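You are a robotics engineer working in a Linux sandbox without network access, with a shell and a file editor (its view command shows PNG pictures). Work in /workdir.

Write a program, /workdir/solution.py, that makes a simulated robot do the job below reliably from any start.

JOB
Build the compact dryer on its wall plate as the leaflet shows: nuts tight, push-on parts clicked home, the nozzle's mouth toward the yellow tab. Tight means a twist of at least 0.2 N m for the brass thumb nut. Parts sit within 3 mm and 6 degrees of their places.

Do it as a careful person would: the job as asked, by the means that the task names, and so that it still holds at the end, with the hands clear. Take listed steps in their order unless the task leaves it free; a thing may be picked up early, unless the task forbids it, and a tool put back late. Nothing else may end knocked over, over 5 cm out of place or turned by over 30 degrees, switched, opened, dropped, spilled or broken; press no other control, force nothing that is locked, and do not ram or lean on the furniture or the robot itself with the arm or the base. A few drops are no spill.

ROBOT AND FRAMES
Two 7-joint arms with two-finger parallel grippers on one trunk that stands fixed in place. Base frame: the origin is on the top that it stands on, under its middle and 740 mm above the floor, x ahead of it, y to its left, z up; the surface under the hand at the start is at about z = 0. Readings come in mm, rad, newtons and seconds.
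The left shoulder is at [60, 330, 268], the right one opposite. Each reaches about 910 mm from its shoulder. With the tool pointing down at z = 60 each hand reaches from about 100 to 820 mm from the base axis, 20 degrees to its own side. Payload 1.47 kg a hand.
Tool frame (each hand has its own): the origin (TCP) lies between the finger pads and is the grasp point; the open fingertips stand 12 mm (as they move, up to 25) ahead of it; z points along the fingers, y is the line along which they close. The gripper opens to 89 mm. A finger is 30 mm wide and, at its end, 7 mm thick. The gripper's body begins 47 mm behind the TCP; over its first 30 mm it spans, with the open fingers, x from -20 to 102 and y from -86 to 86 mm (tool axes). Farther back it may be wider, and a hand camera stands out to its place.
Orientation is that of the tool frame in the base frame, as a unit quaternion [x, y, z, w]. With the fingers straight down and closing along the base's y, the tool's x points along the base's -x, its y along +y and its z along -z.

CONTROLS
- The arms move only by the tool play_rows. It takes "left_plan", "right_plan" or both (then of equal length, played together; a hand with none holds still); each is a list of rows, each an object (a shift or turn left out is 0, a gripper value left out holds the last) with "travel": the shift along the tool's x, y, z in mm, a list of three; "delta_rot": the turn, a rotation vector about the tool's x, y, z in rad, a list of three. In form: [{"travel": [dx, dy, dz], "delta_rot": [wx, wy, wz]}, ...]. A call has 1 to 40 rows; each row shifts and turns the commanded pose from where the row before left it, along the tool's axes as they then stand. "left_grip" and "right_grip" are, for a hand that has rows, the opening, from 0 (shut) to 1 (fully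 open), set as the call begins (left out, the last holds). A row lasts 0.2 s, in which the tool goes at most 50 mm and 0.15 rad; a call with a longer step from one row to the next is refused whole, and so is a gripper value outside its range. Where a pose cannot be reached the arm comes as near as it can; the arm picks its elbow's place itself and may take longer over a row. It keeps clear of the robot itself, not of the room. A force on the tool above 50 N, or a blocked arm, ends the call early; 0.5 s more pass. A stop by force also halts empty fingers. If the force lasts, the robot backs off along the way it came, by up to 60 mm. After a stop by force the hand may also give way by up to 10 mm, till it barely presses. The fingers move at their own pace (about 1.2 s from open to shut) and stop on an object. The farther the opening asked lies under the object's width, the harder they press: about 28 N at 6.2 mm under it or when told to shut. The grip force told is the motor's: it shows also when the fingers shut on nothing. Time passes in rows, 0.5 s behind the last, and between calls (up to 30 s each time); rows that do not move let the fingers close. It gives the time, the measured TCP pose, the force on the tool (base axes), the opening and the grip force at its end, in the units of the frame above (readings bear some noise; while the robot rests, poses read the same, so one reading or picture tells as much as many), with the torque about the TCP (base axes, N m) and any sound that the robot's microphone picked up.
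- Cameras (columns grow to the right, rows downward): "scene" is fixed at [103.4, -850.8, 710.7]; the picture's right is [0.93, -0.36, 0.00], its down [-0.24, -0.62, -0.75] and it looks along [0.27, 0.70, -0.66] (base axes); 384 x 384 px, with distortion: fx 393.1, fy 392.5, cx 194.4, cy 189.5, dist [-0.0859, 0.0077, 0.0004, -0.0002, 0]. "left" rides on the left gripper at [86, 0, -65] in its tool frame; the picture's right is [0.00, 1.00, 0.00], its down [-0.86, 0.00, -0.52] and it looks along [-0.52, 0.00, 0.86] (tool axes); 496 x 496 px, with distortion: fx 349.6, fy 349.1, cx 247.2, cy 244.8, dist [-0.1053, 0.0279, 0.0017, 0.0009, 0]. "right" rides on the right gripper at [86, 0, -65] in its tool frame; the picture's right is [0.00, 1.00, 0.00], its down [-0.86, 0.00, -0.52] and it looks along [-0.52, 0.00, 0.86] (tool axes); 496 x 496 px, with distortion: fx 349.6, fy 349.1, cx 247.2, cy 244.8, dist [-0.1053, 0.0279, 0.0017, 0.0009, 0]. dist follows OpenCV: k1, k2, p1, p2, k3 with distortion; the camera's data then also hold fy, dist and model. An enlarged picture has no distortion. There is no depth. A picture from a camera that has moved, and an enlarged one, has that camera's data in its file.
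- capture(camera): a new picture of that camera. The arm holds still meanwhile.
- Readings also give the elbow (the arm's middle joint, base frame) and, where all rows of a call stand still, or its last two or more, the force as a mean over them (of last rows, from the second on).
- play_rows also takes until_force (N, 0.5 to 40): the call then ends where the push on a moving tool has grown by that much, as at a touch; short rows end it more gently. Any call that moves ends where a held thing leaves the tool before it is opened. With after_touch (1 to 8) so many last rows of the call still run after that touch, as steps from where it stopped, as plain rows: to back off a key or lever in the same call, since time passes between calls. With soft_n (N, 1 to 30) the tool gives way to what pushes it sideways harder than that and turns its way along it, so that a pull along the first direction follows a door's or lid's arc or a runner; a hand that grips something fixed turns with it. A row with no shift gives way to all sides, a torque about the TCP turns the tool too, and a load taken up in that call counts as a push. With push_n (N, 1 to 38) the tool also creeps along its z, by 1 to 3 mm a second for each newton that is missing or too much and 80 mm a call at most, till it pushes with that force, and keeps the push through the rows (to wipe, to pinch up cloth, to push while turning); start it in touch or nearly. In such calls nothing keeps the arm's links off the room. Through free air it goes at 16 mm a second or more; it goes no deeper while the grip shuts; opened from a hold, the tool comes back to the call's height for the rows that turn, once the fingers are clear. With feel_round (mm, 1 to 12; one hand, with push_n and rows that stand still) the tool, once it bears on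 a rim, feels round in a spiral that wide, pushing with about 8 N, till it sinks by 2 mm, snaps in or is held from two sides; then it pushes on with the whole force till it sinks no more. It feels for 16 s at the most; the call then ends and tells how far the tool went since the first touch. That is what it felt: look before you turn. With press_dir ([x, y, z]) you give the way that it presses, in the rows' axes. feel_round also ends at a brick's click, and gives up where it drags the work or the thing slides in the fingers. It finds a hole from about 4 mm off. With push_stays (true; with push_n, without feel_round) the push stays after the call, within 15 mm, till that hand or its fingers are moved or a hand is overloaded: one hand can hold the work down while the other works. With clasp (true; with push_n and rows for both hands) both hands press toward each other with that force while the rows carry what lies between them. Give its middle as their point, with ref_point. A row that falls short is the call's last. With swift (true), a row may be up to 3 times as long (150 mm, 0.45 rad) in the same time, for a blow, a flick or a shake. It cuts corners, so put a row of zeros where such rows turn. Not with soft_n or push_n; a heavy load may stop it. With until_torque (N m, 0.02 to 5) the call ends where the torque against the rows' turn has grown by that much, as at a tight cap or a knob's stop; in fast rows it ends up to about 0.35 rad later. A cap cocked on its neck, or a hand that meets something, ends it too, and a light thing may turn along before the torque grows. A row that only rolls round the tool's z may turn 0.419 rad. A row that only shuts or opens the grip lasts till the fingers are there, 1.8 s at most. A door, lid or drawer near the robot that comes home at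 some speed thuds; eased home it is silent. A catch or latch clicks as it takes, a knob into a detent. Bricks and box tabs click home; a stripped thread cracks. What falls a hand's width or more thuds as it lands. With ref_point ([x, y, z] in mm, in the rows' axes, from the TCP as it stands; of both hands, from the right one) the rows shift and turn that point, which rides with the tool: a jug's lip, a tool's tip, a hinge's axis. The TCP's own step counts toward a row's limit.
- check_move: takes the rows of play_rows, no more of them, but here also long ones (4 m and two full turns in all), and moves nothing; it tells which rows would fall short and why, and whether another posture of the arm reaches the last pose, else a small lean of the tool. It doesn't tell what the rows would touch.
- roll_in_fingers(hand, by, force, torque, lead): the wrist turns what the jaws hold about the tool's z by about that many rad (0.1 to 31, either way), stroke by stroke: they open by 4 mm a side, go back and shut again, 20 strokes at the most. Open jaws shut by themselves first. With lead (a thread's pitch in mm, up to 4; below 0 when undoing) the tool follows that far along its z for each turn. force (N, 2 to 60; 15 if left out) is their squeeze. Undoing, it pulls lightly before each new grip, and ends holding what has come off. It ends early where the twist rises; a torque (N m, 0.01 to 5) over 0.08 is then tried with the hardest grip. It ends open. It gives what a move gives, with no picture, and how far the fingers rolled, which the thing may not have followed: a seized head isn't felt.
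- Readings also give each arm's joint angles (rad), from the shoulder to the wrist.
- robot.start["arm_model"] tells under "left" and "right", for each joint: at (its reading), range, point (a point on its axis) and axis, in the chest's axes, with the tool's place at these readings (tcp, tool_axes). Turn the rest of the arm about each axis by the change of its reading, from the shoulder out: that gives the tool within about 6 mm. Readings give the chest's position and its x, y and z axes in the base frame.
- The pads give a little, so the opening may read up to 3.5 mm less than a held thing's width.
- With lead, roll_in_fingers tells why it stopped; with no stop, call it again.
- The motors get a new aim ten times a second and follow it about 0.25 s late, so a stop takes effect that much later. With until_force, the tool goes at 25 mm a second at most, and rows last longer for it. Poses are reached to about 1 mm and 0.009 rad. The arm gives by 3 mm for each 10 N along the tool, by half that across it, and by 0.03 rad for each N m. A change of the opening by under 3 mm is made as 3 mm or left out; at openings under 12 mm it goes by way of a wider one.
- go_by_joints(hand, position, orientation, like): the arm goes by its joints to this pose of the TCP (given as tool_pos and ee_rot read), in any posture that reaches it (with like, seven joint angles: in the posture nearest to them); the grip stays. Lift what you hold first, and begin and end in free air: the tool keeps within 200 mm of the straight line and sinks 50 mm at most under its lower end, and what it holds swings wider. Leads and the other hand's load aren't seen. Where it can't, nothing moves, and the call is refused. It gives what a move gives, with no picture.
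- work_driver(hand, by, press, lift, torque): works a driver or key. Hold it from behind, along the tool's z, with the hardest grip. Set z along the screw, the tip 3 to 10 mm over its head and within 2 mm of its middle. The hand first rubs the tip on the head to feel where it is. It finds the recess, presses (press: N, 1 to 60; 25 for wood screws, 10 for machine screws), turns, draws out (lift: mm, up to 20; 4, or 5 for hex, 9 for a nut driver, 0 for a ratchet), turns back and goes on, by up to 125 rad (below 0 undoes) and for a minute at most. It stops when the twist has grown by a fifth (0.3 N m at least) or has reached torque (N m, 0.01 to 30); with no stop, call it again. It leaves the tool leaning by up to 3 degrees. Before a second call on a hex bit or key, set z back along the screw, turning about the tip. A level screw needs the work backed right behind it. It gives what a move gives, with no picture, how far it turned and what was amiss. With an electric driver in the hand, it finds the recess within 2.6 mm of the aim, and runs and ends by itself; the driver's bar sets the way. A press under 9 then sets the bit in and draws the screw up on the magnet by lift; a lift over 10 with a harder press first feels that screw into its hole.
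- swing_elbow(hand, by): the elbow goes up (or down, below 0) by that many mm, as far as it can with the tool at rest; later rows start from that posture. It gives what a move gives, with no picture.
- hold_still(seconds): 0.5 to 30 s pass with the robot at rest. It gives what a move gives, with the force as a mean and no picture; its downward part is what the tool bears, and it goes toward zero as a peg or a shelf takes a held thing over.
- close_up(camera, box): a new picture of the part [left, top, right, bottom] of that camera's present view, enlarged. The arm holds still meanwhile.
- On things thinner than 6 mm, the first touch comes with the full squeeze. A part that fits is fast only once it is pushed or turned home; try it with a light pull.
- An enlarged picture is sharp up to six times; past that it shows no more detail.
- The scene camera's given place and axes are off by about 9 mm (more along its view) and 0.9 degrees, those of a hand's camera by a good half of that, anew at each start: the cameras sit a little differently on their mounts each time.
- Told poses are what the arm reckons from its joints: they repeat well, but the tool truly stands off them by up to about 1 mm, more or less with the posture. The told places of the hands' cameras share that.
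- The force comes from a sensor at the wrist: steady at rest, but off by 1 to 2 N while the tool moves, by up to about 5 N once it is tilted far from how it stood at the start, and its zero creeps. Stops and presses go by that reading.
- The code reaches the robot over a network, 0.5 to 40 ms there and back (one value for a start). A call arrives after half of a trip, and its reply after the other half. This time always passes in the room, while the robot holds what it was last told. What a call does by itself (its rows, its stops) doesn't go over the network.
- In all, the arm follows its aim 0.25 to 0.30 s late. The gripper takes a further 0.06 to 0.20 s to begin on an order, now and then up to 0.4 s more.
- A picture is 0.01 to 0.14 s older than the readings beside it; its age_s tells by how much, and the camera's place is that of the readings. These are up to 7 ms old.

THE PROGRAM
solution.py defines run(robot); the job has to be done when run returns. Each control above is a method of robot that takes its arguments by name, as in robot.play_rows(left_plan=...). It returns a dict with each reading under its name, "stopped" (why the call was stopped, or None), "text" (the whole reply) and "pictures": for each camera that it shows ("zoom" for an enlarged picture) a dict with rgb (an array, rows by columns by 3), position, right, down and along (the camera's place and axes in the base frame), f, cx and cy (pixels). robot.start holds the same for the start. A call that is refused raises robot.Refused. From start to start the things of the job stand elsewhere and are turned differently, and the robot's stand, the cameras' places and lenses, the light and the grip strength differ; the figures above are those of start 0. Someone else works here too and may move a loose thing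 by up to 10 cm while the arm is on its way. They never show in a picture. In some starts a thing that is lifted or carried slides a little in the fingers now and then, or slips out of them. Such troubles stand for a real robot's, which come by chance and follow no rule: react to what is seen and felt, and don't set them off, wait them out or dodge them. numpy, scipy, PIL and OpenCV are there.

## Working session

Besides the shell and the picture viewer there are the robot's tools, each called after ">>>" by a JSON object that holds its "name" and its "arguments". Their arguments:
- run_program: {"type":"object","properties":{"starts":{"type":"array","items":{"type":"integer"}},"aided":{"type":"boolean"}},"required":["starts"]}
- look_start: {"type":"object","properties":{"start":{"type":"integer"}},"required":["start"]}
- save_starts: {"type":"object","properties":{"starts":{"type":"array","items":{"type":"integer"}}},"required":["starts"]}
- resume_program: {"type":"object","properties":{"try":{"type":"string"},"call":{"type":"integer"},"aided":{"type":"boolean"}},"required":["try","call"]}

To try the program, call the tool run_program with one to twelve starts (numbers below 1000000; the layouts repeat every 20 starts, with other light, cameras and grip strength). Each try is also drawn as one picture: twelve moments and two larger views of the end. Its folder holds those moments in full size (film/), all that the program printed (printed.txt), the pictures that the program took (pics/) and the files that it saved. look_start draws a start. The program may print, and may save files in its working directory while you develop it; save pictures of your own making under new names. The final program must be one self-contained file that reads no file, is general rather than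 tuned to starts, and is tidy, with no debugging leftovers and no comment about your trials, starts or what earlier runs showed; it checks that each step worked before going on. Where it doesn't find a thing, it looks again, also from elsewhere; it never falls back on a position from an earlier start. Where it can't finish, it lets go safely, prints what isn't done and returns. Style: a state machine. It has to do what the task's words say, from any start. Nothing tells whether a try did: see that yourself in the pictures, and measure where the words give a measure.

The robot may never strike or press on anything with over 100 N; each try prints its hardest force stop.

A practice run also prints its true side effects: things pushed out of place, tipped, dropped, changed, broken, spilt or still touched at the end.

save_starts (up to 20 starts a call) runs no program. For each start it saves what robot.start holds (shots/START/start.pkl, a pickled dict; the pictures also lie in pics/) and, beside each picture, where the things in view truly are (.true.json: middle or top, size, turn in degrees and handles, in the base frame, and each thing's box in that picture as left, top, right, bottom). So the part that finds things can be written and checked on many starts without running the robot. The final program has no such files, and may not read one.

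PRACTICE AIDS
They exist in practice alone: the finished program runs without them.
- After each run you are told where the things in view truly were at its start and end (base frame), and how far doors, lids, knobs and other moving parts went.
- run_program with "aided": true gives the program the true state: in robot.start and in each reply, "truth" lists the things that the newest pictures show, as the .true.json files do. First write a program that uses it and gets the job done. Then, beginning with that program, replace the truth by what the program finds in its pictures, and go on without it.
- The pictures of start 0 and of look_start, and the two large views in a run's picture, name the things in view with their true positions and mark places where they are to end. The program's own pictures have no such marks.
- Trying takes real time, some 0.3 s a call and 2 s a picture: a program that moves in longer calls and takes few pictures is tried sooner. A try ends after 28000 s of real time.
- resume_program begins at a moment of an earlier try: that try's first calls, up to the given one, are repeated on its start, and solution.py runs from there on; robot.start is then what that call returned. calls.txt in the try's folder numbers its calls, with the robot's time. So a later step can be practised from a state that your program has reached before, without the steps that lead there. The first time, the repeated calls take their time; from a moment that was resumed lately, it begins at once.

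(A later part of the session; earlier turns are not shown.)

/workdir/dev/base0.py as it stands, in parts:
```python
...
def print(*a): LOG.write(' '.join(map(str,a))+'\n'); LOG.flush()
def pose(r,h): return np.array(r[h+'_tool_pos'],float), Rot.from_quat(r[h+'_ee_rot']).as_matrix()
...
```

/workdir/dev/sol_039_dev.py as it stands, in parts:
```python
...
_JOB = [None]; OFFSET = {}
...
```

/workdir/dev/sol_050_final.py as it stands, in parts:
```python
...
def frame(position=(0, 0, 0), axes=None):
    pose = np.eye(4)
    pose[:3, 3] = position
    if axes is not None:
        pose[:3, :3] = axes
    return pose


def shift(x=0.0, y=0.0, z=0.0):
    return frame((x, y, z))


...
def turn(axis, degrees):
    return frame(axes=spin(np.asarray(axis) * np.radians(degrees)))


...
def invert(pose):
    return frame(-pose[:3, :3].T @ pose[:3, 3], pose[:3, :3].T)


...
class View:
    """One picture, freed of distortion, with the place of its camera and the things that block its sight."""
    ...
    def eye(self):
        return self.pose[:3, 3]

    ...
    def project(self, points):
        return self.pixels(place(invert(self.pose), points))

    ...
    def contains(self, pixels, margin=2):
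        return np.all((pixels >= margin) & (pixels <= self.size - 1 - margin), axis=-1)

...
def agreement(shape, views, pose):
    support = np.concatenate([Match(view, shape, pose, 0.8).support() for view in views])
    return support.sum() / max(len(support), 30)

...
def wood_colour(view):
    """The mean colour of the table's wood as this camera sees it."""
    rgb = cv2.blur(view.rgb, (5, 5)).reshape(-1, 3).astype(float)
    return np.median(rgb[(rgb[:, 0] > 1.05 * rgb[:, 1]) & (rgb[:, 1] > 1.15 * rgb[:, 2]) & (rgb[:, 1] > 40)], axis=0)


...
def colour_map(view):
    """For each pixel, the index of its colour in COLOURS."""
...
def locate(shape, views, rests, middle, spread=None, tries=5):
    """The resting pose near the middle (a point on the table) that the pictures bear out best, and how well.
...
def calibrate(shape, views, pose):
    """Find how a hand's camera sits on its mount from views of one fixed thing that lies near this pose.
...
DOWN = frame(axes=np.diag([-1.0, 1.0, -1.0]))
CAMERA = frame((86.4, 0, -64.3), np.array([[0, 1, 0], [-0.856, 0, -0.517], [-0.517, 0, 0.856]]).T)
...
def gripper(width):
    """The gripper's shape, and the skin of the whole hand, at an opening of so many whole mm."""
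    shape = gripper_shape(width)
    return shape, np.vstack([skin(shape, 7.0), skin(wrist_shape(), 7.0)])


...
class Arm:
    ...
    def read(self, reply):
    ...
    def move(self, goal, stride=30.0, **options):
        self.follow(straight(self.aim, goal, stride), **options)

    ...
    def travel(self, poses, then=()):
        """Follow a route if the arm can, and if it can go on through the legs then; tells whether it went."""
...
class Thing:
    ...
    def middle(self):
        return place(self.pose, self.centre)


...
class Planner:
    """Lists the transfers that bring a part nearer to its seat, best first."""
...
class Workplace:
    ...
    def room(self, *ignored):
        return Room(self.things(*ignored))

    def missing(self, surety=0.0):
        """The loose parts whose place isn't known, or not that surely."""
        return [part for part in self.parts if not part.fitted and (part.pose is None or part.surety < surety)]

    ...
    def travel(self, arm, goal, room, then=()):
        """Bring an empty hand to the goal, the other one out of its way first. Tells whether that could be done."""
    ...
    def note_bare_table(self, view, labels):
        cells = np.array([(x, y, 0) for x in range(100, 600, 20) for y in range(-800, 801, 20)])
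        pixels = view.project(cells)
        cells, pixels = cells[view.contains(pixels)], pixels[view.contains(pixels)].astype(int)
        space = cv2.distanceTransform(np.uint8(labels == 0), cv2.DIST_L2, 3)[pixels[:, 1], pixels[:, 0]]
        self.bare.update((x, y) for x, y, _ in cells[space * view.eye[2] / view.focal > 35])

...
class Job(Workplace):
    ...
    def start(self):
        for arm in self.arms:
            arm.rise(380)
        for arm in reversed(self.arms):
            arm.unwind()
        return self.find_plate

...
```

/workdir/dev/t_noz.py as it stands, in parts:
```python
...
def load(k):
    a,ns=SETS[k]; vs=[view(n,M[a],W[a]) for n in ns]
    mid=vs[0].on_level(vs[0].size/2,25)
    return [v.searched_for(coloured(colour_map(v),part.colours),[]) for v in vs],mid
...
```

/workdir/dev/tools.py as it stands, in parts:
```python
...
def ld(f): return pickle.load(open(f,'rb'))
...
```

View /workdir/pics/a.png

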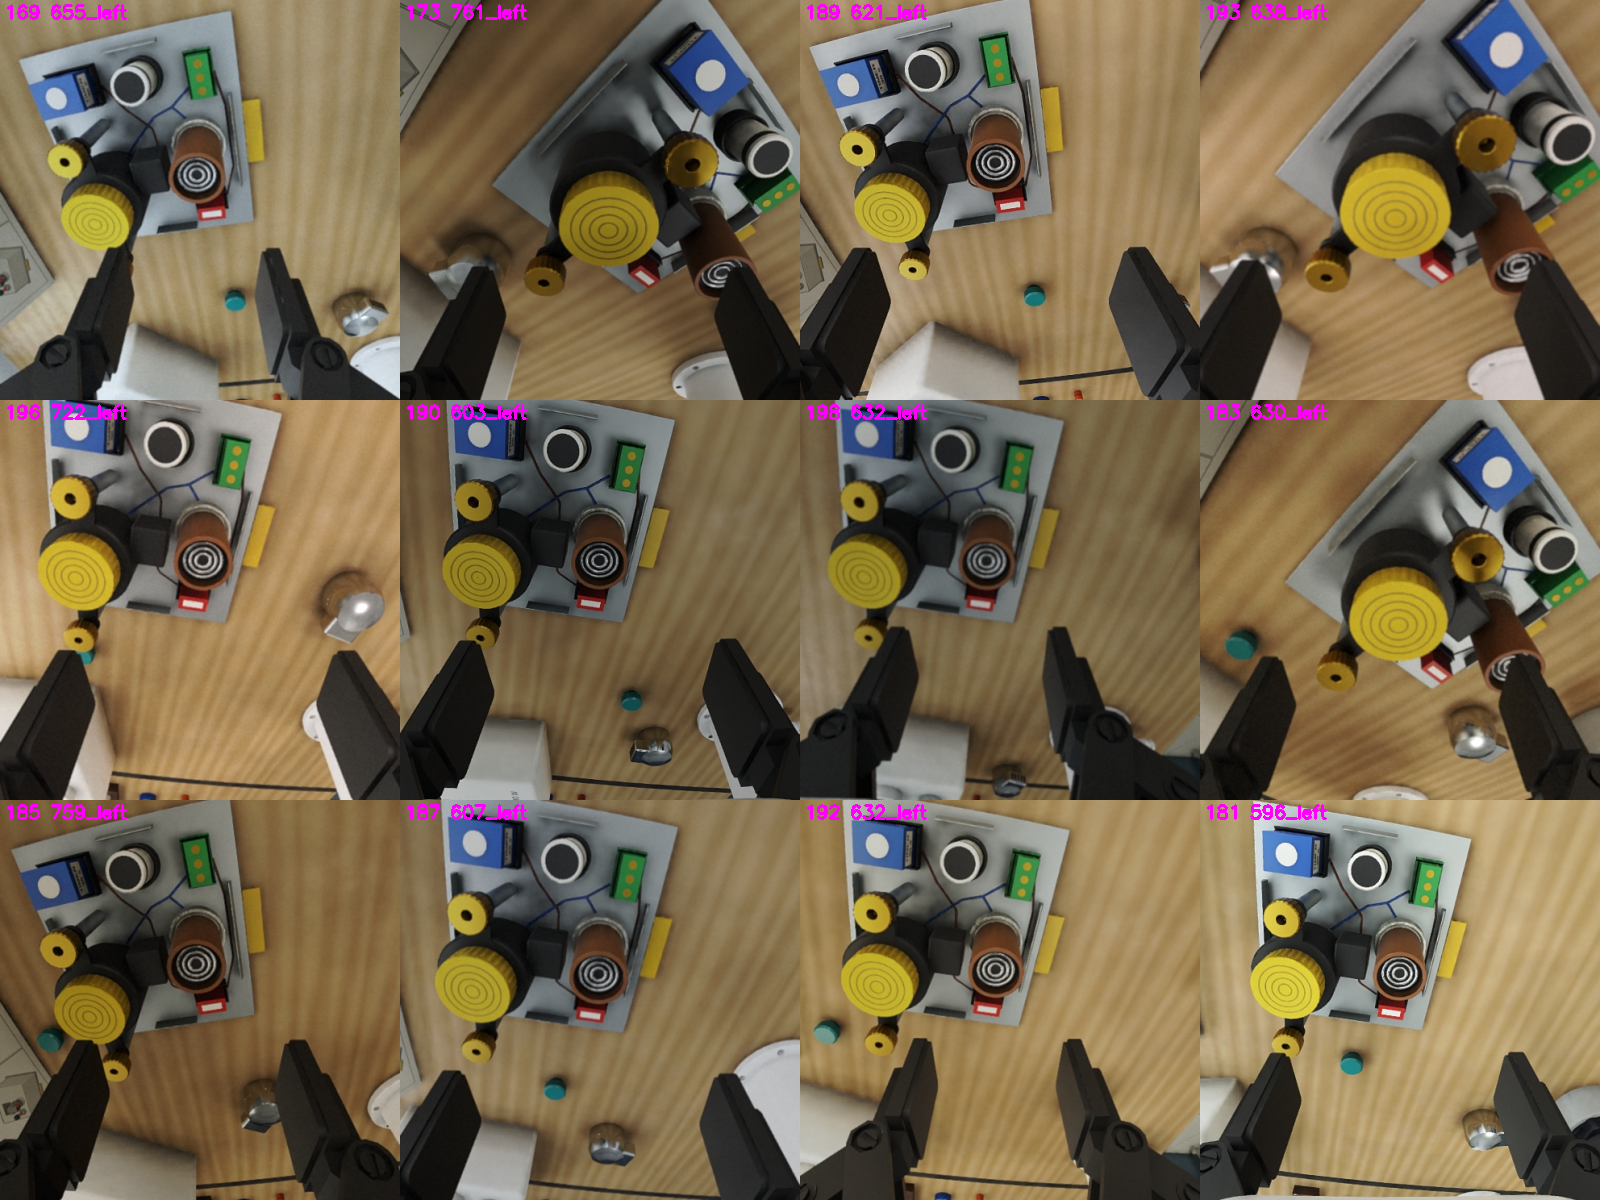

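View /workdir/pics/b.png

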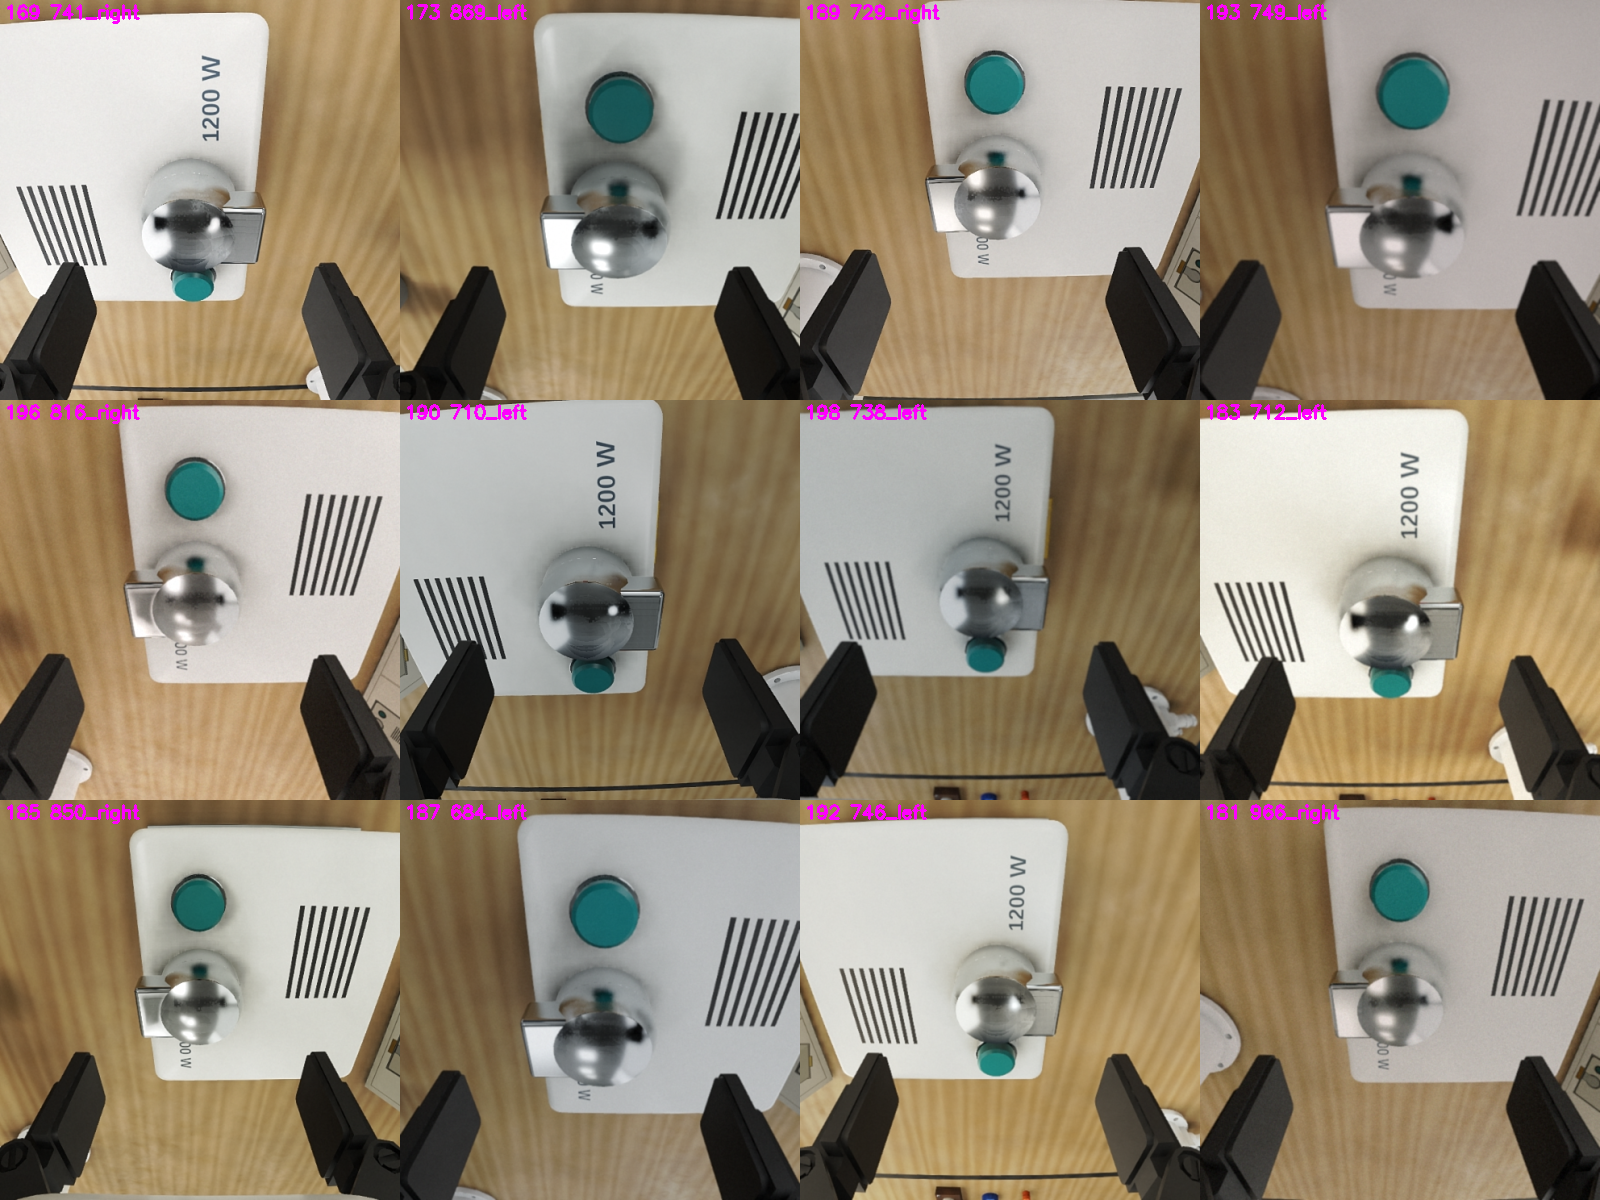

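```bash
cd /workdir; cat dev/mk.sh; ls src dev/*.py | head -80; grep -n "def resume" -A32 -r src/z* dev/*.py | head -90; grep -n "def checkpoint" -A16 -r src/z* dev/*.py | head -40; awk '$1>=470 && $1<=510' runs/048_start169/calls.txt | tr '\n' ';'; echo; ls runs/048_start169/pics/*.png | sed 's/.*\///' | awk -F_ '$1>=455 && $1<=560' | tr '\n' ' '; grep -n roll_in runs/048_start169/calls.txt
```

```text
#!/bin/bash
# mk.sh [checkpoint.pkl] [extra.py]: development build -> solution.py
cd /workdir; { cat src/[a-y]*.py dev/dbg.py; echo "RESUME = '/workdir/$1'"; [ -n "$2" ] && cat $2; } > solution.py; python3 -m py_compile solution.py
dev/_all.py
dev/base0.py
dev/ck.py
dev/data.py
dev/dbg.py
dev/drop.py
dev/drop2.py
dev/inside.py
dev/m_cal.py
dev/m_cal2.py
dev/m_cal3.py
dev/m_col.py
dev/m_cover.py
dev/m_cover2.py
dev/m_f.py
dev/m_fan.py
dev/m_hn.py
dev/m_id.py
dev/m_lab.py
dev/m_parts.py
dev/m_plate.py
dev/m_plate2.py
dev/m_plate3.py
dev/mont.py
dev/sol_023.py
dev/sol_039_dev.py
dev/sol_042_final.py
dev/sol_048_final.py
dev/sol_050_final.py
dev/stop_after.py
dev/stop_set.py
dev/sub.py
dev/t_15.py
dev/t_18.py
dev/t_cal41.py
dev/t_fall.py
dev/t_hold.py
dev/t_hunt.py
dev/t_noz.py
dev/t_noz2.py
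dev/t_noz3.py
dev/t_plan.py
dev/t_probe.py
dev/t_rec.py
dev/t_rest.py
dev/t_survey.py
dev/t_sweep.py
dev/t_sweep2.py
dev/t_track.py
dev/tools.py
dev/trace.py
dev/x.py

src:
a_geometry.py
b_things.py
c_vision.py
d_search.py
e_arm.py
f_parts.py
g_plan.py
h_job.py
dev/dbg.py:33:def resume(job):
dev/dbg.py-34-    _JOB[0] = job
dev/dbg.py-35-    if job.arm.robot.start["time_s"] > 1:
dev/dbg.py-36-        st = pickle.load(open(RESUME, "rb")); th = st["things"]
dev/dbg.py-37-        if "names" not in st: th = th[:-2] + th[:-3:-1]
dev/dbg.py-38-        for t, (p, f, l) in zip([job.plate, job.leaflet, *job.parts], th):
dev/dbg.py-39-            t.pose = p
dev/dbg.py-40-            if not isinstance(t, Part): continue
dev/dbg.py-41-            t.last_seen = l
dev/dbg.py-42-            if f is not None and f is not False: t.fitted, t.pose = True, None; job.plate.take_in(t)
dev/dbg.py-43-        job.bare, job.arm = st["bare"], job.arms[st["arm"]]
dev/dbg.py-44-        for a, (m, w, p) in zip(job.arms, st["arms"]): a.mount, a.wood, a.parked = m, w, p
dev/dbg.py-45-        job.uncalibrated = []; job.plate_seen_by = job.arms[st["seen"] == "right"] if st.get("seen") else job.arm
dev/dbg.py-46-        job.start = job.choose
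dev/dbg.py-47-class Spy:
dev/dbg.py-48-    def __init__(s, robot):
dev/dbg.py-49-        s._r = robot; s.Refused = robot.Refused; s.start = dict(robot.start); s.n = 0; s.truth = robot.start.get("truth"); s.t = 0
dev/dbg.py-50-        if s.start["time_s"] > 1:
dev/dbg.py-51-            s.n = int(RESUME.split("_")[-1][:-4]) + 1
dev/dbg.py-52-            old = pickle.load(open(os.path.dirname(RESUME) + "/start.pkl", "rb"))
dev/dbg.py-53-            s.start = {**old, **robot.hold_still(seconds=0.5), "pictures": old["pictures"]}
dev/dbg.py-54-        pickle.dump(s.start, open("start.pkl", "wb"))
dev/dbg.py-55-    def __getattr__(s, name):
dev/dbg.py-56-        f = getattr(s._r, name)
dev/dbg.py-57-        def g(**k):
dev/dbg.py-58-            s.n += 1
dev/dbg.py-59-            if s.n > 5000 or _time.process_time() > 2500: raise RuntimeError("too many calls or too long")
dev/dbg.py-60-            try: r = f(**k)
dev/dbg.py-61-            except s.Refused as e: log(f"  #{s.n} {name} REFUSED", e); raise
dev/dbg.py-62-            s.last = r
dev/dbg.py-63-            if r.get("truth"): s.truth = r["truth"]
dev/dbg.py-64-            h = k.get("hand") or ("left" if "left_plan" in k else "right")
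dev/dbg.py-65-            if name == "check_move":
--
dev/sol_023.py:1950:def resume(job):
dev/sol_023.py-1951-    _JOB[0] = job
dev/sol_023.py-1952-    if job.arm.robot.start["time_s"] > 1:
dev/sol_023.py-1953-        st = pickle.load(open(RESUME, "rb")); th = st["things"]
dev/sol_023.py-1954-        if "names" not in st: th = th[:-2] + th[:-3:-1]
dev/sol_023.py-1955-        for t, (p, f, l) in zip([job.plate, job.leaflet, *job.parts], th):
dev/sol_023.py-1956-            t.pose = p
dev/sol_023.py-1957-            if not isinstance(t, Part): continue
dev/sol_023.py-1958-            t.last_seen = l
dev/sol_023.py-1959-            if f is not None and f is not False: t.fitted, t.pose = True, None; job.plate.take_in(t)
dev/sol_023.py-1960-        job.bare, job.arm = st["bare"], job.arms[st["arm"]]
dev/sol_023.py-1961-        for a, (m, w, p) in zip(job.arms, st["arms"]): a.mount, a.wood, a.parked = m, w, p
dev/sol_023.py-1962-        job.uncalibrated = []; job.plate_seen_by = job.arms[st["seen"] == "right"] if st.get("seen") else job.arm
dev/sol_023.py-1963-        job.start = job.choose
dev/sol_023.py-1964-class Spy:
dev/sol_023.py-1965-    def __init__(s, robot):
dev/sol_023.py-1966-        s._r = robot; s.Refused = robot.Refused; s.start = dict(robot.start); s.n = 0; s.truth = robot.start.get("truth"); s.t = 0
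dev/sol_023.py-1967-        if s.start["time_s"] > 1:
dev/sol_023.py-1968-            s.n = int(RESUME.split("_")[-1][:-4]) + 1
dev/sol_023.py-1969-            old = pickle.load(open(os.path.dirname(RESUME) + "/start.pkl", "rb"))
dev/sol_023.py-1970-            s.start = {**old, **robot.hold_still(seconds=0.5), "pictures": old["pictures"]}
dev/sol_023.py-1971-        pickle.dump(s.start, open("start.pkl", "wb"))
dev/sol_023.py-1972-    def __getattr__(s, name):
dev/sol_023.py-1973-        f = getattr(s._r, name)
dev/sol_023.py-1974-        def g(**k):
dev/sol_023.py-1975-            s.n += 1
dev/sol_023.py-1976-            if s.n > 1500: raise RuntimeError("too many calls")
dev/sol_023.py-1977-            try: r = f(**k)
dev/sol_023.py-1978-            except s.Refused as e: log(f"  #{s.n} {name} REFUSED", e); raise
dev/sol_023.py-1979-            s.last = r
dev/sol_023.py-1980-            if r.get("truth"): s.truth = r["truth"]
dev/sol_023.py-1981-            h = k.get("hand") or ("left" if "left_plan" in k else "right")
dev/sol_023.py-1982-            if name == "check_move":
--
dev/sol_039_dev.py:2373:def resume(job):
dev/sol_039_dev.py-2374-    _JOB[0] = job
dev/sol_039_dev.py-2375-    if job.arm.robot.start["time_s"] > 1:
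dev/sol_039_dev.py-2376-        st = pickle.load(open(RESUME, "rb")); th = st["things"]
dev/sol_039_dev.py-2377-        if "names" not in st: th = th[:-2] + th[:-3:-1]
dev/sol_039_dev.py-2378-        for t, (p, f, l) in zip([job.plate, job.leaflet, *job.parts], th):
dev/sol_039_dev.py-2379-            t.pose = p
dev/sol_039_dev.py-2380-            if not isinstance(t, Part): continue
dev/sol_039_dev.py-2381-            t.last_seen = l
dev/sol_039_dev.py-2382-            if f is not None and f is not False: t.fitted, t.pose = True, None; job.plate.take_in(t)
dev/sol_039_dev.py-2383-        job.bare, job.arm = st["bare"], job.arms[st["arm"]]
dev/sol_039_dev.py-2384-        for a, (m, w, p) in zip(job.arms, st["arms"]): a.mount, a.wood, a.parked = m, w, p
dev/sol_039_dev.py-2385-        job.uncalibrated = []; job.plate_seen_by = job.arms[st["seen"] == "right"] if st.get("seen") else job.arm
dev/sol_039_dev.py-2386-        job.start = job.choose
dev/sol_039_dev.py-2387-class Spy:
dev/sol_039_dev.py-2388-    def __init__(s, robot):
dev/sol_039_dev.py-2389-        s._r = robot; s.Refused = robot.Refused; s.start = dict(robot.start); s.n = 0; s.truth = robot.start.get("truth"); s.t = 0
dev/sol_039_dev.py-2390-        if s.start["time_s"] > 1:
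dev/sol_039_dev.py-2391-            s.n = int(RESUME.split("_")[-1][:-4]) + 1
dev/sol_039_dev.py-2392-            old = pickle.load(open(os.path.dirname(RESUME) + "/start.pkl", "rb"))
dev/sol_039_dev.py-2393-            s.start = {**old, **robot.hold_still(seconds=0.5), "pictures": old["pictures"]}
dev/sol_039_dev.py-2394-        pickle.dump(s.start, open("start.pkl", "wb"))
dev/dbg.py:28:def checkpoint(job):
dev/dbg.py-29-    st = dict(names=[t.name for t in [job.plate, job.leaflet, *job.parts]], things=[(t.pose, getattr(t, "fitted", None), t.last_seen) for t in [job.plate, job.leaflet, *job.parts]], bare=job.bare, arm=job.arms.index(job.arm),
dev/dbg.py-30-              arms=[(a.mount, a.wood, a.parked) for a in job.arms], seen=job.plate_seen_by and job.plate_seen_by.side)
dev/dbg.py-31-    t = job.arm.robot.n
dev/dbg.py-32-    pickle.dump(st, open(f"ck_{t}.pkl", "wb")); log("CHECKPOINT", t)
dev/dbg.py-33-def resume(job):
dev/dbg.py-34-    _JOB[0] = job
dev/dbg.py-35-    if job.arm.robot.start["time_s"] > 1:
dev/dbg.py-36-        st = pickle.load(open(RESUME, "rb")); th = st["things"]
dev/dbg.py-37-        if "names" not in st: th = th[:-2] + th[:-3:-1]
dev/dbg.py-38-        for t, (p, f, l) in zip([job.plate, job.leaflet, *job.parts], th):
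dev/dbg.py-39-            t.pose = p
dev/dbg.py-40-            if not isinstance(t, Part): continue
dev/dbg.py-41-            t.last_seen = l
dev/dbg.py-42-            if f is not None and f is not False: t.fitted, t.pose = True, None; job.plate.take_in(t)
dev/dbg.py-43-        job.bare, job.arm = st["bare"], job.arms[st["arm"]]
dev/dbg.py-44-        for a, (m, w, p) in zip(job.arms, st["arms"]): a.mount, a.wood, a.parked = m, w, p
--
dev/sol_023.py:1945:def checkpoint(job):
dev/sol_023.py-1946-    st = dict(names=[t.name for t in [job.plate, job.leaflet, *job.parts]], things=[(t.pose, getattr(t, "fitted", None), t.last_seen) for t in [job.plate, job.leaflet, *job.parts]], bare=job.bare, arm=job.arms.index(job.arm),
dev/sol_023.py-1947-              arms=[(a.mount, a.wood, a.parked) for a in job.arms], seen=job.plate_seen_by and job.plate_seen_by.side)
dev/sol_023.py-1948-    t = job.arm.robot.n
dev/sol_023.py-1949-    pickle.dump(st, open(f"ck_{t}.pkl", "wb")); log("CHECKPOINT", t)
dev/sol_023.py-1950-def resume(job):
dev/sol_023.py-1951-    _JOB[0] = job
dev/sol_023.py-1952-    if job.arm.robot.start["time_s"] > 1:
dev/sol_023.py-1953-        st = pickle.load(open(RESUME, "rb")); th = st["things"]
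dev/sol_023.py-1954-        if "names" not in st: th = th[:-2] + th[:-3:-1]
dev/sol_023.py-1955-        for t, (p, f, l) in zip([job.plate, job.leaflet, *job.parts], th):
dev/sol_023.py-1956-            t.pose = p
dev/sol_023.py-1957-            if not isinstance(t, Part): continue
dev/sol_023.py-1958-            t.last_seen = l
dev/sol_023.py-1959-            if f is not None and f is not False: t.fitted, t.pose = True, None; job.plate.take_in(t)
dev/sol_023.py-1960-        job.bare, job.arm = st["bare"], job.arms[st["arm"]]
dev/sol_023.py-1961-        for a, (m, w, p) in zip(job.arms, st["arms"]): a.mount, a.wood, a.parked = m, w, p
--
dev/sol_039_dev.py:2368:def checkpoint(job):
dev/sol_039_dev.py-2369-    st = dict(names=[t.name for t in [job.plate, job.leaflet, *job.parts]], things=[(t.pose, getattr(t, "fitted", None), t.last_seen) for t in [job.plate, job.leaflet, *job.parts]], bare=job.bare, arm=job.arms.index(job.arm),
dev/sol_039_dev.py-2370-              arms=[(a.mount, a.wood, a.parked) for a in job.arms], seen=job.plate_seen_by and job.plate_seen_by.side)
dev/sol_039_dev.py-2371-    t = job.arm.robot.n
470 880.0 s play_rows;471 881.5 s play_rows;472 884.9 s play_rows;473 885.9 s play_rows;474 887.3 s play_rows;475 888.1 s play_rows;476 952.9 s roll_in_fingers;477 1014.1 s roll_in_fingers;478 1038.8 s roll_in_fingers;479 1039.8 s play_rows;480 1040.7 s play_rows;481 1042.5 s play_rows;482 1042.5 s capture;483 1046.2 s check_move;484 1049.8 s play_rows;485 1053.1 s play_rows;486 1053.2 s check_move;487 1055.7 s play_rows;488 1058.3 s play_rows;489 1060.8 s play_rows;490 1060.9 s check_move;491 1062.0 s play_rows;492 1066.4 s play_rows;493 1069.2 s go_by_joints;494 1069.3 s check_move;495 1072.7 s play_rows;496 1073.4 s play_rows;497 1076.0 s play_rows;498 1078.6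 s play_rows;499 1078.6 s check_move;500 1079.8 s play_rows;501 1085.0 s play_rows;502 1087.4 s go_by_joints;503 1087.4 s check_move;504 1090.8 s play_rows;505 1093.4 s play_rows;506 1095.9 s play_rows;507 1096.9 s play_rows;508 1097.0 s check_move;509 1098.3 s play_rows;510 1101.0 s check_move;
456_zoom.png 457_right.png 464_right.png 474_zoom.png 477_zoom.png 481_zoom.png 482_left.png 484_zoom.png 485_left.png 498_left.png 507_zoom.png 510_zoom.png 515_zoom.png 516_right.png 518_zoom.png 519_right.png 534_right.png 443:443 742.9 s roll_in_fingers
444:444 806.2 s roll_in_fingers
445:445 839.7 s roll_in_fingers
476:476 952.9 s roll_in_fingers
477:477 1014.1 s roll_in_fingers
478:478 1038.8 s roll_in_fingersgrep: src/z*: No such file or directory
grep: src/z*: No such file or directory
```

```bash
cd /workdir; mkdir -p dev/ck169; cat > dev/mk169.py <<'EOF'
exec(open('/workdir/dev/data.py').read())
import json, glob
def log(*a): pass
class R:
    Refused=KeyError
    def __init__(s): s.start=ld('/workdir/shots/9/start.pkl')
P='/workdir/runs/048_start169/pics/'
def pic(f):
    d=json.load(open(f[:-4]+'.json')); d['rgb']=cv2.imread(f)[:,:,::-1].copy(); return d
def told(d): return frame(d['position'],np.array([d['right'],d['down'],d['along']]).T)
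def view(f,mount,wood=None):
    d=pic(f); return View(d,mount,[(gripper(88)[0],told(d)@invert(CAMERA))],wood)
num=lambda f:int(os.path.basename(f).split('_')[0])
job=Job(R())
fs=sorted((f for f in glob.glob(P+'*.png') if 'scene' not in f and 0<num(f)<110),key=num); print([os.path.basename(f)[:-4] for f in fs])
zs=[f for f in fs if 'zoom' in f][:10]; M={}
wides=[f for f in fs if 'zoom' not in f]
first='left' if 'left' in wides[0] else 'right'
for side,grp in zip((first,{'left':'right','right':'left'}[first]),(zs[:5],zs[5:])):
    vs=[view(f,np.eye(4)) for f in grp]; pose,M[side]=calibrate(job.plate.shape,vs,shift(365,-110,0))
    print(side,[round(agreement(job.plate.shape,[v],pose),2) for v in vs],pose[:3,3])
job.plate.pose=pose; job.leaflet.pose=pose@shift(x=180)
W={s:wood_colour(view([f for f in wides if s in f][0],M[s])) for s in M}
for p in job.parts[:9]: p.fitted=True
for p,xy in zip(job.parts[9:],[(480,83),(291,-418),(482,283),(308,114),(142,164)]):
    best=(0,None); mid=np.r_[xy,0.]
    for f in wides:
        s='left' if 'left' in f else 'right'; v=view(f,M[s],W[s])
        if v.contains(v.project(mid),40):
            q,a=locate(p.shape,[v],p.rests,mid)
            if a>best[0]: best=(a,q)
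    p.pose=best[1]; print(p.name,round(best[0],2),np.round(p.middle()),np.round(p.pose[:3,2],2))
for f in wides:
    s='left' if 'left' in f else 'right'; v=view(f,M[s],W[s])
    if v.eye[2]>450: job.note_bare_table(v,colour_map(v))
st=dict(names=1,things=[(t.pose,getattr(t,'fitted',None),None) for t in [job.plate,job.leaflet,*job.parts]],bare=job.bare,arm=0,arms=[(M['left'],W['left'],False),(M['right'],W['right'],True)],seen='left')
pickle.dump(st,open('/workdir/dev/ck169/ck_482.pkl','wb'))
s0=ld('/workdir/shots/9/start.pkl')
for s in M: s0['pictures'][s]=pic(P+f'000_{s}.png')
pickle.dump(s0,open('/workdir/dev/ck169/start.pkl','wb'))
EOF
python3 dev/mk169.py
```

```text
['010_left', '019_right', '022_zoom', '023_right', '027_zoom', '031_zoom', '036_zoom', '040_zoom', '052_zoom', '055_zoom', '059_zoom', '064_zoom', '067_zoom', '074_left', '075_zoom', '076_zoom', '077_zoom', '078_zoom', '079_zoom', '080_zoom', '082_zoom', '083_zoom', '086_left', '087_zoom', '088_zoom', '090_zoom', '091_zoom', '092_zoom', '093_zoom', '094_zoom', '095_zoom', '104_right', '105_zoom', '106_zoom', '109_right']
left [np.float64(0.88), np.float64(0.82), np.float64(0.86), np.float64(0.86), np.float64(0.82)] [ 364.45 -110.15   -0.  ]
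right [np.float64(0.83), np.float64(0.78), np.float64(0.81), np.float64(0.77), np.float64(0.83)] [ 365.21 -110.64   -0.  ]
heater 0.79 [482.  85.  20.] [ 0.89  0.46 -0.  ]
air filter 0.88 [ 292. -420.    9.] [-0.  0. -1.]
cover 0.81 [478. 281.  56.] [-0.  0.  1.]
button cap 0.77 [308. 115.   9.] [-0. -0.  1.]
nozzle 0.61 [141. 166.  21.] [-0.  0.  1.]
```

>>> {"name": "save_starts", "arguments": {"starts": [169]}}

```text
shots/169: start.pkl, pics/000_scene.true.json, pics/000_right.true.json, pics/000_left.true.json
```

```bash
cd /workdir; sed -i "s/first='left' if 'left' in wides\[0\] else 'right'/first='right'/; s#shots/9/#shots/169/#g" dev/mk169.py; python3 dev/mk169.py | tail -7; dev/mk.sh dev/ck169/ck_482.pkl
```

```text
right [np.float64(0.88), np.float64(0.82), np.float64(0.86), np.float64(0.86), np.float64(0.82)] [ 364.45 -110.15   -0.  ]
left [np.float64(0.83), np.float64(0.78), np.float64(0.81), np.float64(0.77), np.float64(0.83)] [ 365.21 -110.64   -0.  ]
heater 0.71 [480.  83.  20.] [-0.89 -0.45 -0.  ]
air filter 0.87 [ 292. -418.    9.] [-0.  0. -1.]
cover 0.79 [482. 282.  56.] [-0.  0.  1.]
button cap 0.77 [307. 115.   9.] [ 0. -0.  1.]
nozzle 0.6 [142. 163.  21.] [-0. -0.  1.]
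```

>>> {"name": "resume_program", "arguments": {"try": "048_start169", "call": 482}}

```text
start 169: the program ran to its end; ended at 1611 s after 310 calls; force stops 0; side effects: none; picture: runs/052_start169/film.png
truly, at the start (base frame, mm): white capacitor middle [508.0, -122.0, 26.0], turned -151.0 degrees; fan motor middle [235.0, -287.0, 27.0], turned -97.0 degrees; black fan housing middle [570.0, -461.0, 30.0], turned -92.0 degrees; blue timer middle [378.0, -302.0, 14.0], turned 132.0 degrees; green terminal block middle [194.0, -358.0, 8.0], turned 15.0 degrees; orange fan middle [400.0, -456.0, 11.0], turned -9.0 degrees; brass thumb nut middle [430.0, -360.0, 10.0], turned -101.0 degrees; brass thumb nut middle [165.0, -147.0, 10.0], turned 98.0 degrees; yellow air filter middle [291.0, -418.0, 9.0], turned 100.0 degrees; brown heater middle [480.0, 83.0, 20.0], turned -155.0 degrees; white dryer cover middle [482.0, 283.0, 56.0], turned 40.0 degrees; teal button cap middle [308.0, 114.0, 10.0], turned 129.0 degrees; dryer wall plate middle [357.0, -110.0, 41.0], turned -90.0 degrees; dryer leaflet middle [639.0, -160.0, 133.0], turned -90.0 degrees
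truly, at the end (base frame, mm): white dryer cover middle [366.0, -110.0, 60.0], turned -90.0 degrees; air nozzle middle [313.0, -110.0, 122.0], turned -89.0 degrees; teal button cap middle [318.0, -52.0, 111.0], turned 111.0 degrees; white valve head middle [415.0, 590.0, 26.0], turned -90.0 degrees; white valve head middle [415.0, 540.0, 26.0], turned -90.0 degrees; blue valve knob middle [330.0, 527.0, 8.0], turned -90.0 degrees; white valve head middle [415.0, 490.0, 26.0], turned -90.0 degrees
Setback with the air filter: the right arm did not get there: stopped in row 12 (right hand): the held thing left the tool; the commanded pose is now the measured one.
Setback with the air filter: the air filter is not where it was.
Setback with the cover: the cover is not where it was.
Setback with the nozzle: the right arm fell short.
The dryer is built.
```

```bash
cd /workdir; ls runs/052_start169; sed -n 1,27p dev/dbg.py | cut -c1-200; cat dev/stop_after.py; f=$(ls runs/052_start169/*log* 2>/dev/null | head -1); grep -h "transfer\|shows cover" $f | cut -c1-220 | head -20; python3 - <<'EOF'
import json,numpy as np
for n in ('482_left','484_zoom','485_left','498_left'):
    d=json.load(open(f'/workdir/runs/048_start169/pics/{n}.json')); print(n,np.round(d['position']),np.round(d['along'],2))
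EOF
```

```text
calls.txt
ck_538.pkl
ck_656.pkl
ck_702.pkl
ck_732.pkl
ck_789.pkl
film
film.png
hunt_019.pkl
hunt_023.pkl
hunt_027.pkl
hunt_031.pkl
log.txt
ov
pics
printed.txt
solution.py
start.pkl


# ---- development aids (not in the final program)
import pickle, os, time as _time
_LOG = open("log.txt", "w")
_T0 = _time.time()
def log(*a):
    if a[0] in ("CHECKPOINT", "SETBACK"): a += (f"wall {_time.time() - _T0:.0f} cpu {_time.process_time():.0f}",)
    if a[0] == "SETBACK" and _JOB[0].arm.robot.truth and _JOB[0].part:
        key = _JOB[0].part.name.split()[-1]
        a += tuple(f"TRUE {t['centre']} {[v for k, v in t.items() if 'yaw' in k or 'turn' in k]}" for t in _JOB[0].arm.robot.truth if t["name"].endswith(key) and "centre" in t)
    _LOG.write(" ".join(str(np.round(x, 2)) if isinstance(x, (np.ndarray, float)) else str(x) for x in a) + "\n"); _LOG.flush()
np.set_printoptions(precision=2, suppress=True, linewidth=200)
_N = [0]
def show(tag, view, items):
    _N[0] += 1; os.makedirs("ov", exist_ok=True)
    im = (255 * (view.rgb[:, :, ::-1] / 255.) ** 0.75).astype('uint8').copy()
    for shape, pose in items:
        m = Match(view, shape, pose, 0.8)
        for p, s in zip(view.project(place(pose, m.points)), m.support()):
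            cv2.circle(im, tuple((p * 16).round().astype(int).tolist()), 14, (0, 255, 0) if s > 0.5 else (255, 0, 255), -1, cv2.LINE_AA, 4)
    cv2.imwrite(f"ov/{_N[0]:03d}_{tag}.jpg", im, [1, 88])
    job = _JOB[0]
    pickle.dump(dict(png=cv2.imencode('.png', view.rgb)[1], focal=view.focal, centre=view.centre, pose=view.pose, told=view.told, poses=[p for _, p in items], tool=job.arm.pose, width=job.arm.width, h
                     part=job.part and job.part.name, things={i: t.pose for i, t in enumerate([job.plate, job.leaflet, *job.parts])}), open(f"ov/{_N[0]:03d}_{tag}.pkl", "wb"))
    log(f"  ov{_N[0]:03d}")
_JOB = [None]; OFFSET = {}

_ck = checkpoint
def checkpoint(job):
    _ck(job)
    if any(p.fitted and "terminal" in p.name for p in job.parts): job.choose = job.finish
transfer heater right False 40.0 66.0 pick [ 44.66 584.94  32.93 -18.16  -0.11  -0.33] put [ 50.68 529.07  32.93 -40.66  -0.23  -0.26] [438.4   86.79  20.  ]
transfer heater right False 40.0 52.0 pick [ 44.74 581.58  35.12 -18.     0.05   0.17] put [ 55.79 552.14  40.09  -0.99  -0.02  -1.13] [374.06 131.58   4.76]
transfer heater right True 40 66 pick [ 55.77 568.41  78.76  -0.96  -0.    -0.  ] put [ 40.46 337.93  82.76 -40.26  -0.     0.  ] [ 317.21 -110.81    4.  ]
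transfer heater right True 40 66 pick [ 55.76 557.23  78.77  -0.95   0.    -0.  ] put [ 40.46 337.93  82.76 -40.26  -0.     0.  ] [ 317.21 -110.81    4.  ]
transfer air filter right False 52.9 78.9 pick [-20.73 254.38  29.51   2.3   -0.02   0.61] put [ 51.84 517.4   33.25 -42.73  -0.65  -0.71] [391.11  78.58  26.45]
transfer air filter right True 53 79 pick [-20.91 248.61  25.83   2.48  -0.     0.  ] put [ 35.11 418.66  96.14   9.4    0.01   0.01] [402.3  -89.19  70.3 ]
transfer air filter right False 52.67 78.67 pick [  -5.56  324.09   38.35 -149.33   -0.     -0.  ] put [ -5.57 330.92  36.48  -0.23   0.     0.61] [ 390.   -362.27   21.57]
transfer air filter right True 53 79 pick [ -5.56 324.09  25.84  -5.54   0.     0.  ] put [ 35.25 418.05  95.88   9.37   0.     0.  ] [401.38 -88.79  70.04]
transfer air filter right True 53 79 pick [ -6.05 350.29  25.84   2.04   0.    -0.  ] put [ 35.25 418.05  95.88   9.37   0.     0.  ] [401.38 -88.79  70.04]
transfer cover left True 46 72 pick [-10.6  461.11 122.16  40.66  -0.    -0.  ] put [-59.65 508.94 127.04 -40.64  -0.    -0.  ] [ 365.4  -109.85    4.98]
shows cover 0.39 0.29 0.58 [472.77 273.21  55.92] 1.0
shows cover 1.06 0.67 0.96 [549.29 251.23  56.04] 1.0
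transfer cover left True 46 72 pick [-12.46 533.12 122.27  43.29  -0.    -0.  ] put [-59.65 510.5  126.65 -40.19  -0.    -0.  ] [ 366.2  -110.84    4.58]
shows cover 1.3 0.83 0.97 [548.69 252.01  56.2 ] 1.0
shows cover 1.21 0.77 0.96 [549.97 252.34  57.63] 1.0
transfer button cap right True 28 54 pick [ 60.93 508.88  34.72   0.99   0.    -0.  ] put [ 47.1  378.71 137.08  -1.94  -0.     0.  ] [317.95 -52.79 102.36]
transfer nozzle right False 54 80 pick [ 80.35 504.05  37.4    4.37   0.02  -0.26] put [ -5.92 286.39  37.41  39.93   0.17  -0.2 ] [ 344.96 -359.65    0.  ]
transfer nozzle right True 64.3 89.0 pick [ -6.1  281.37  31.77 100.11   0.    -0.  ] put [ 41.22 334.96 133.65  48.56  -0.     0.  ] [ 317.17 -109.55  101.88]
482_left [ 424. -225.  204.] [-0.13  0.49 -0.86]
484_zoom [ 425. -225.  185.] [-0.14  0.49 -0.86]
485_left [ 425. -225.  185.] [-0.14  0.49 -0.86]
498_left [ 392. -229.  213.] [ 0.06  0.52 -0.85]
```

```bash
cd /workdir; cat > dev/bump.py <<'EOF'

_ck = checkpoint
def checkpoint(job):
    _ck(job)
    if any(p.fitted and "heater" in p.name for p in job.parts): job.choose = job.finish
_init = Planner.__init__
def _left_first(self, arms, *a):
    job = _JOB[0]
    if job.arm.robot.n > 482 + 230: raise RuntimeError("long enough")
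    _init(self, arms[:1] if job.trouble is None else arms, *a)
Planner.__init__ = _left_first
EOF
dev/mk.sh dev/ck169/ck_482.pkl dev/bump.py
```

```text
(no output)
```

>>> {"name": "resume_program", "arguments": {"try": "048_start169", "call": 482}}

```text
start 169: the program ran to its end; ended at 1194 s after 86 calls; force stops 0; side effects: none; picture: runs/053_start169/film.png
truly, at the start (base frame, mm): white capacitor middle [508.0, -122.0, 26.0], turned -151.0 degrees; fan motor middle [235.0, -287.0, 27.0], turned -97.0 degrees; black fan housing middle [570.0, -461.0, 30.0], turned -92.0 degrees; blue timer middle [378.0, -302.0, 14.0], turned 132.0 degrees; green terminal block middle [194.0, -358.0, 8.0], turned 15.0 degrees; orange fan middle [400.0, -456.0, 11.0], turned -9.0 degrees; brass thumb nut middle [430.0, -360.0, 10.0], turned -101.0 degrees; brass thumb nut middle [165.0, -147.0, 10.0], turned 98.0 degrees; yellow air filter middle [291.0, -418.0, 9.0], turned 100.0 degrees; brown heater middle [480.0, 83.0, 20.0], turned -155.0 degrees; white dryer cover middle [482.0, 283.0, 56.0], turned 40.0 degrees; teal button cap middle [308.0, 114.0, 10.0], turned 129.0 degrees; dryer wall plate middle [357.0, -110.0, 41.0], turned -90.0 degrees; dryer leaflet middle [639.0, -160.0, 133.0], turned -90.0 degrees
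truly, at the end (base frame, mm): white capacitor middle [354.0, -176.0, 30.0], turned -165.0 degrees; fan motor middle [402.0, -87.0, 31.0], turned -33.0 degrees; black fan housing middle [391.0, -88.0, 54.0], turned -90.0 degrees; blue timer middle [414.0, -178.0, 26.0], turned 90.0 degrees; green terminal block middle [306.0, -170.0, 18.0], turned -90.0 degrees; red fuse carrier middle [316.0, -48.0, 20.0], turned -90.0 degrees; orange fan middle [402.0, -87.0, 53.0], turned 60.0 degrees; brass thumb nut middle [402.0, -34.0, 80.0], turned 15.0 degrees; brass thumb nut middle [402.0, -142.0, 80.0], turned 135.0 degrees; yellow air filter middle [291.0, -418.0, 9.0], turned 100.0 degrees; brown heater middle [318.0, -110.0, 43.0], turned -120.0 degrees; white dryer cover middle [549.0, 253.0, 56.0], turned 41.0 degrees; teal button cap middle [308.0, 114.0, 10.0], turned 129.0 degrees; white valve head middle [415.0, 590.0, 26.0], turned -90.0 degrees; white valve head middle [415.0, 540.0, 26.0], turned -90.0 degrees; green flow limiter middle [255.0, 590.0, 9.0], turned -90.0 degrees
Setback with the cover: the cover is not where it was.
Not fitted: air filter, cover, button cap, nozzle (the cover is not where it was).
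```

```bash
cd /workdir; cat > dev/bump.py <<'EOF'

_ck = checkpoint
def checkpoint(job):
    _ck(job)
    if any(p.fitted and "heater" in p.name for p in job.parts): job.choose = job.finish
_res = resume
def resume(job):
    _res(job)
    def bump():
        job.part, arm = job.parts[9], job.arms[0]
        over = shift(545, 235, 200) @ DOWN
        assert job.travel(arm, over, job.room())
        arm.move(shift(z=-140) @ over, stride=6)
        return job.finish
    job.start = bump
_fb = Job.forget_bumped_parts
def _told(self):
    spot = self.arm.held_up_at
    _fb(self)
    if self.arm.robot.n > 482 + 230: raise RuntimeError("long enough")
    if spot is not None: print("held up at", spot, "-> looks again for", [p.name for p in self.missing()])
Job.forget_bumped_parts = _told
EOF
dev/mk.sh dev/ck169/ck_482.pkl dev/bump.py
```

```text
(no output)
```

>>> {"name": "resume_program", "arguments": {"try": "048_start169", "call": 482}}

```text
start 169: the program crashed; ended at 1044 s after 1 calls; force stops 0; side effects: none; picture: runs/054_start169/film.png
truly, at the start (base frame, mm): white capacitor middle [508.0, -122.0, 26.0], turned -151.0 degrees; fan motor middle [235.0, -287.0, 27.0], turned -97.0 degrees; black fan housing middle [570.0, -461.0, 30.0], turned -92.0 degrees; blue timer middle [378.0, -302.0, 14.0], turned 132.0 degrees; green terminal block middle [194.0, -358.0, 8.0], turned 15.0 degrees; orange fan middle [400.0, -456.0, 11.0], turned -9.0 degrees; brass thumb nut middle [430.0, -360.0, 10.0], turned -101.0 degrees; brass thumb nut middle [165.0, -147.0, 10.0], turned 98.0 degrees; yellow air filter middle [291.0, -418.0, 9.0], turned 100.0 degrees; brown heater middle [480.0, 83.0, 20.0], turned -155.0 degrees; white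 dryer cover middle [482.0, 283.0, 56.0], turned 40.0 degrees; teal button cap middle [308.0, 114.0, 10.0], turned 129.0 degrees; dryer wall plate middle [357.0, -110.0, 41.0], turned -90.0 degrees; dryer leaflet middle [639.0, -160.0, 133.0], turned -90.0 degrees
truly, at the end (base frame, mm): white capacitor middle [354.0, -176.0, 30.0], turned -165.0 degrees; fan motor middle [402.0, -87.0, 31.0], turned -33.0 degrees; black fan housing middle [391.0, -88.0, 54.0], turned -90.0 degrees; blue timer middle [414.0, -178.0, 26.0], turned 90.0 degrees; green terminal block middle [305.0, -170.0, 18.0], turned -90.0 degrees; red fuse carrier middle [316.0, -48.0, 20.0], turned -90.0 degrees; orange fan middle [402.0, -87.0, 53.0], turned 60.0 degrees; brass thumb nut middle [402.0, -34.0, 80.0], turned 15.0 degrees; brass thumb nut middle [402.0, -142.0, 80.0], turned 135.0 degrees; yellow air filter middle [291.0, -418.0, 9.0], turned 100.0 degrees; brown heater middle [480.0, 83.0, 20.0], turned -155.0 degrees; white dryer cover middle [549.0, 253.0, 56.0], turned 41.0 degrees; air nozzle middle [142.0, 164.0, 21.0], turned -36.0 degrees; teal button cap middle [308.0, 114.0, 10.0], turned 129.0 degrees; dryer wall plate middle [358.0, -110.0, 41.0], turned -90.0 degrees; dryer leaflet middle [639.0, -160.0, 133.0], turned -90.0 degrees
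Traceback (most recent call last):
  File "solution.py", line 2384, in run
    job.run()
    ~~~~~~~^^
  File "solution.py", line 1940, in run
    state = state()
  File "solution.py", line 2479, in bump
    assert job.travel(arm, over, job.room())
           ~~~~~~~~~~^^^^^^^^^^^^^^^^^^^^^^^
AssertionError
```

```bash
cd /workdir; python3 - <<'EOF'
p='/workdir/dev/bump.py'; s=open(p).read()
s=s.replace("""        over = shift(545, 235, 200) @ DOWN
        assert job.travel(arm, over, job.room())
""","""        for xy, yaw in itertools.product([(545, 235), (530, 270), (510, 260)], (0, 40, -40, 90, -90)):
            over = shift(*xy, 200) @ turn(Z, yaw) @ DOWN
            if job.travel(arm, over, job.room()): break
        else:
            print("no pose"); return job.finish
""")
open(p,'w').write(s)
EOF
dev/mk.sh dev/ck169/ck_482.pkl dev/bump.py
```

```text
(no output)
```

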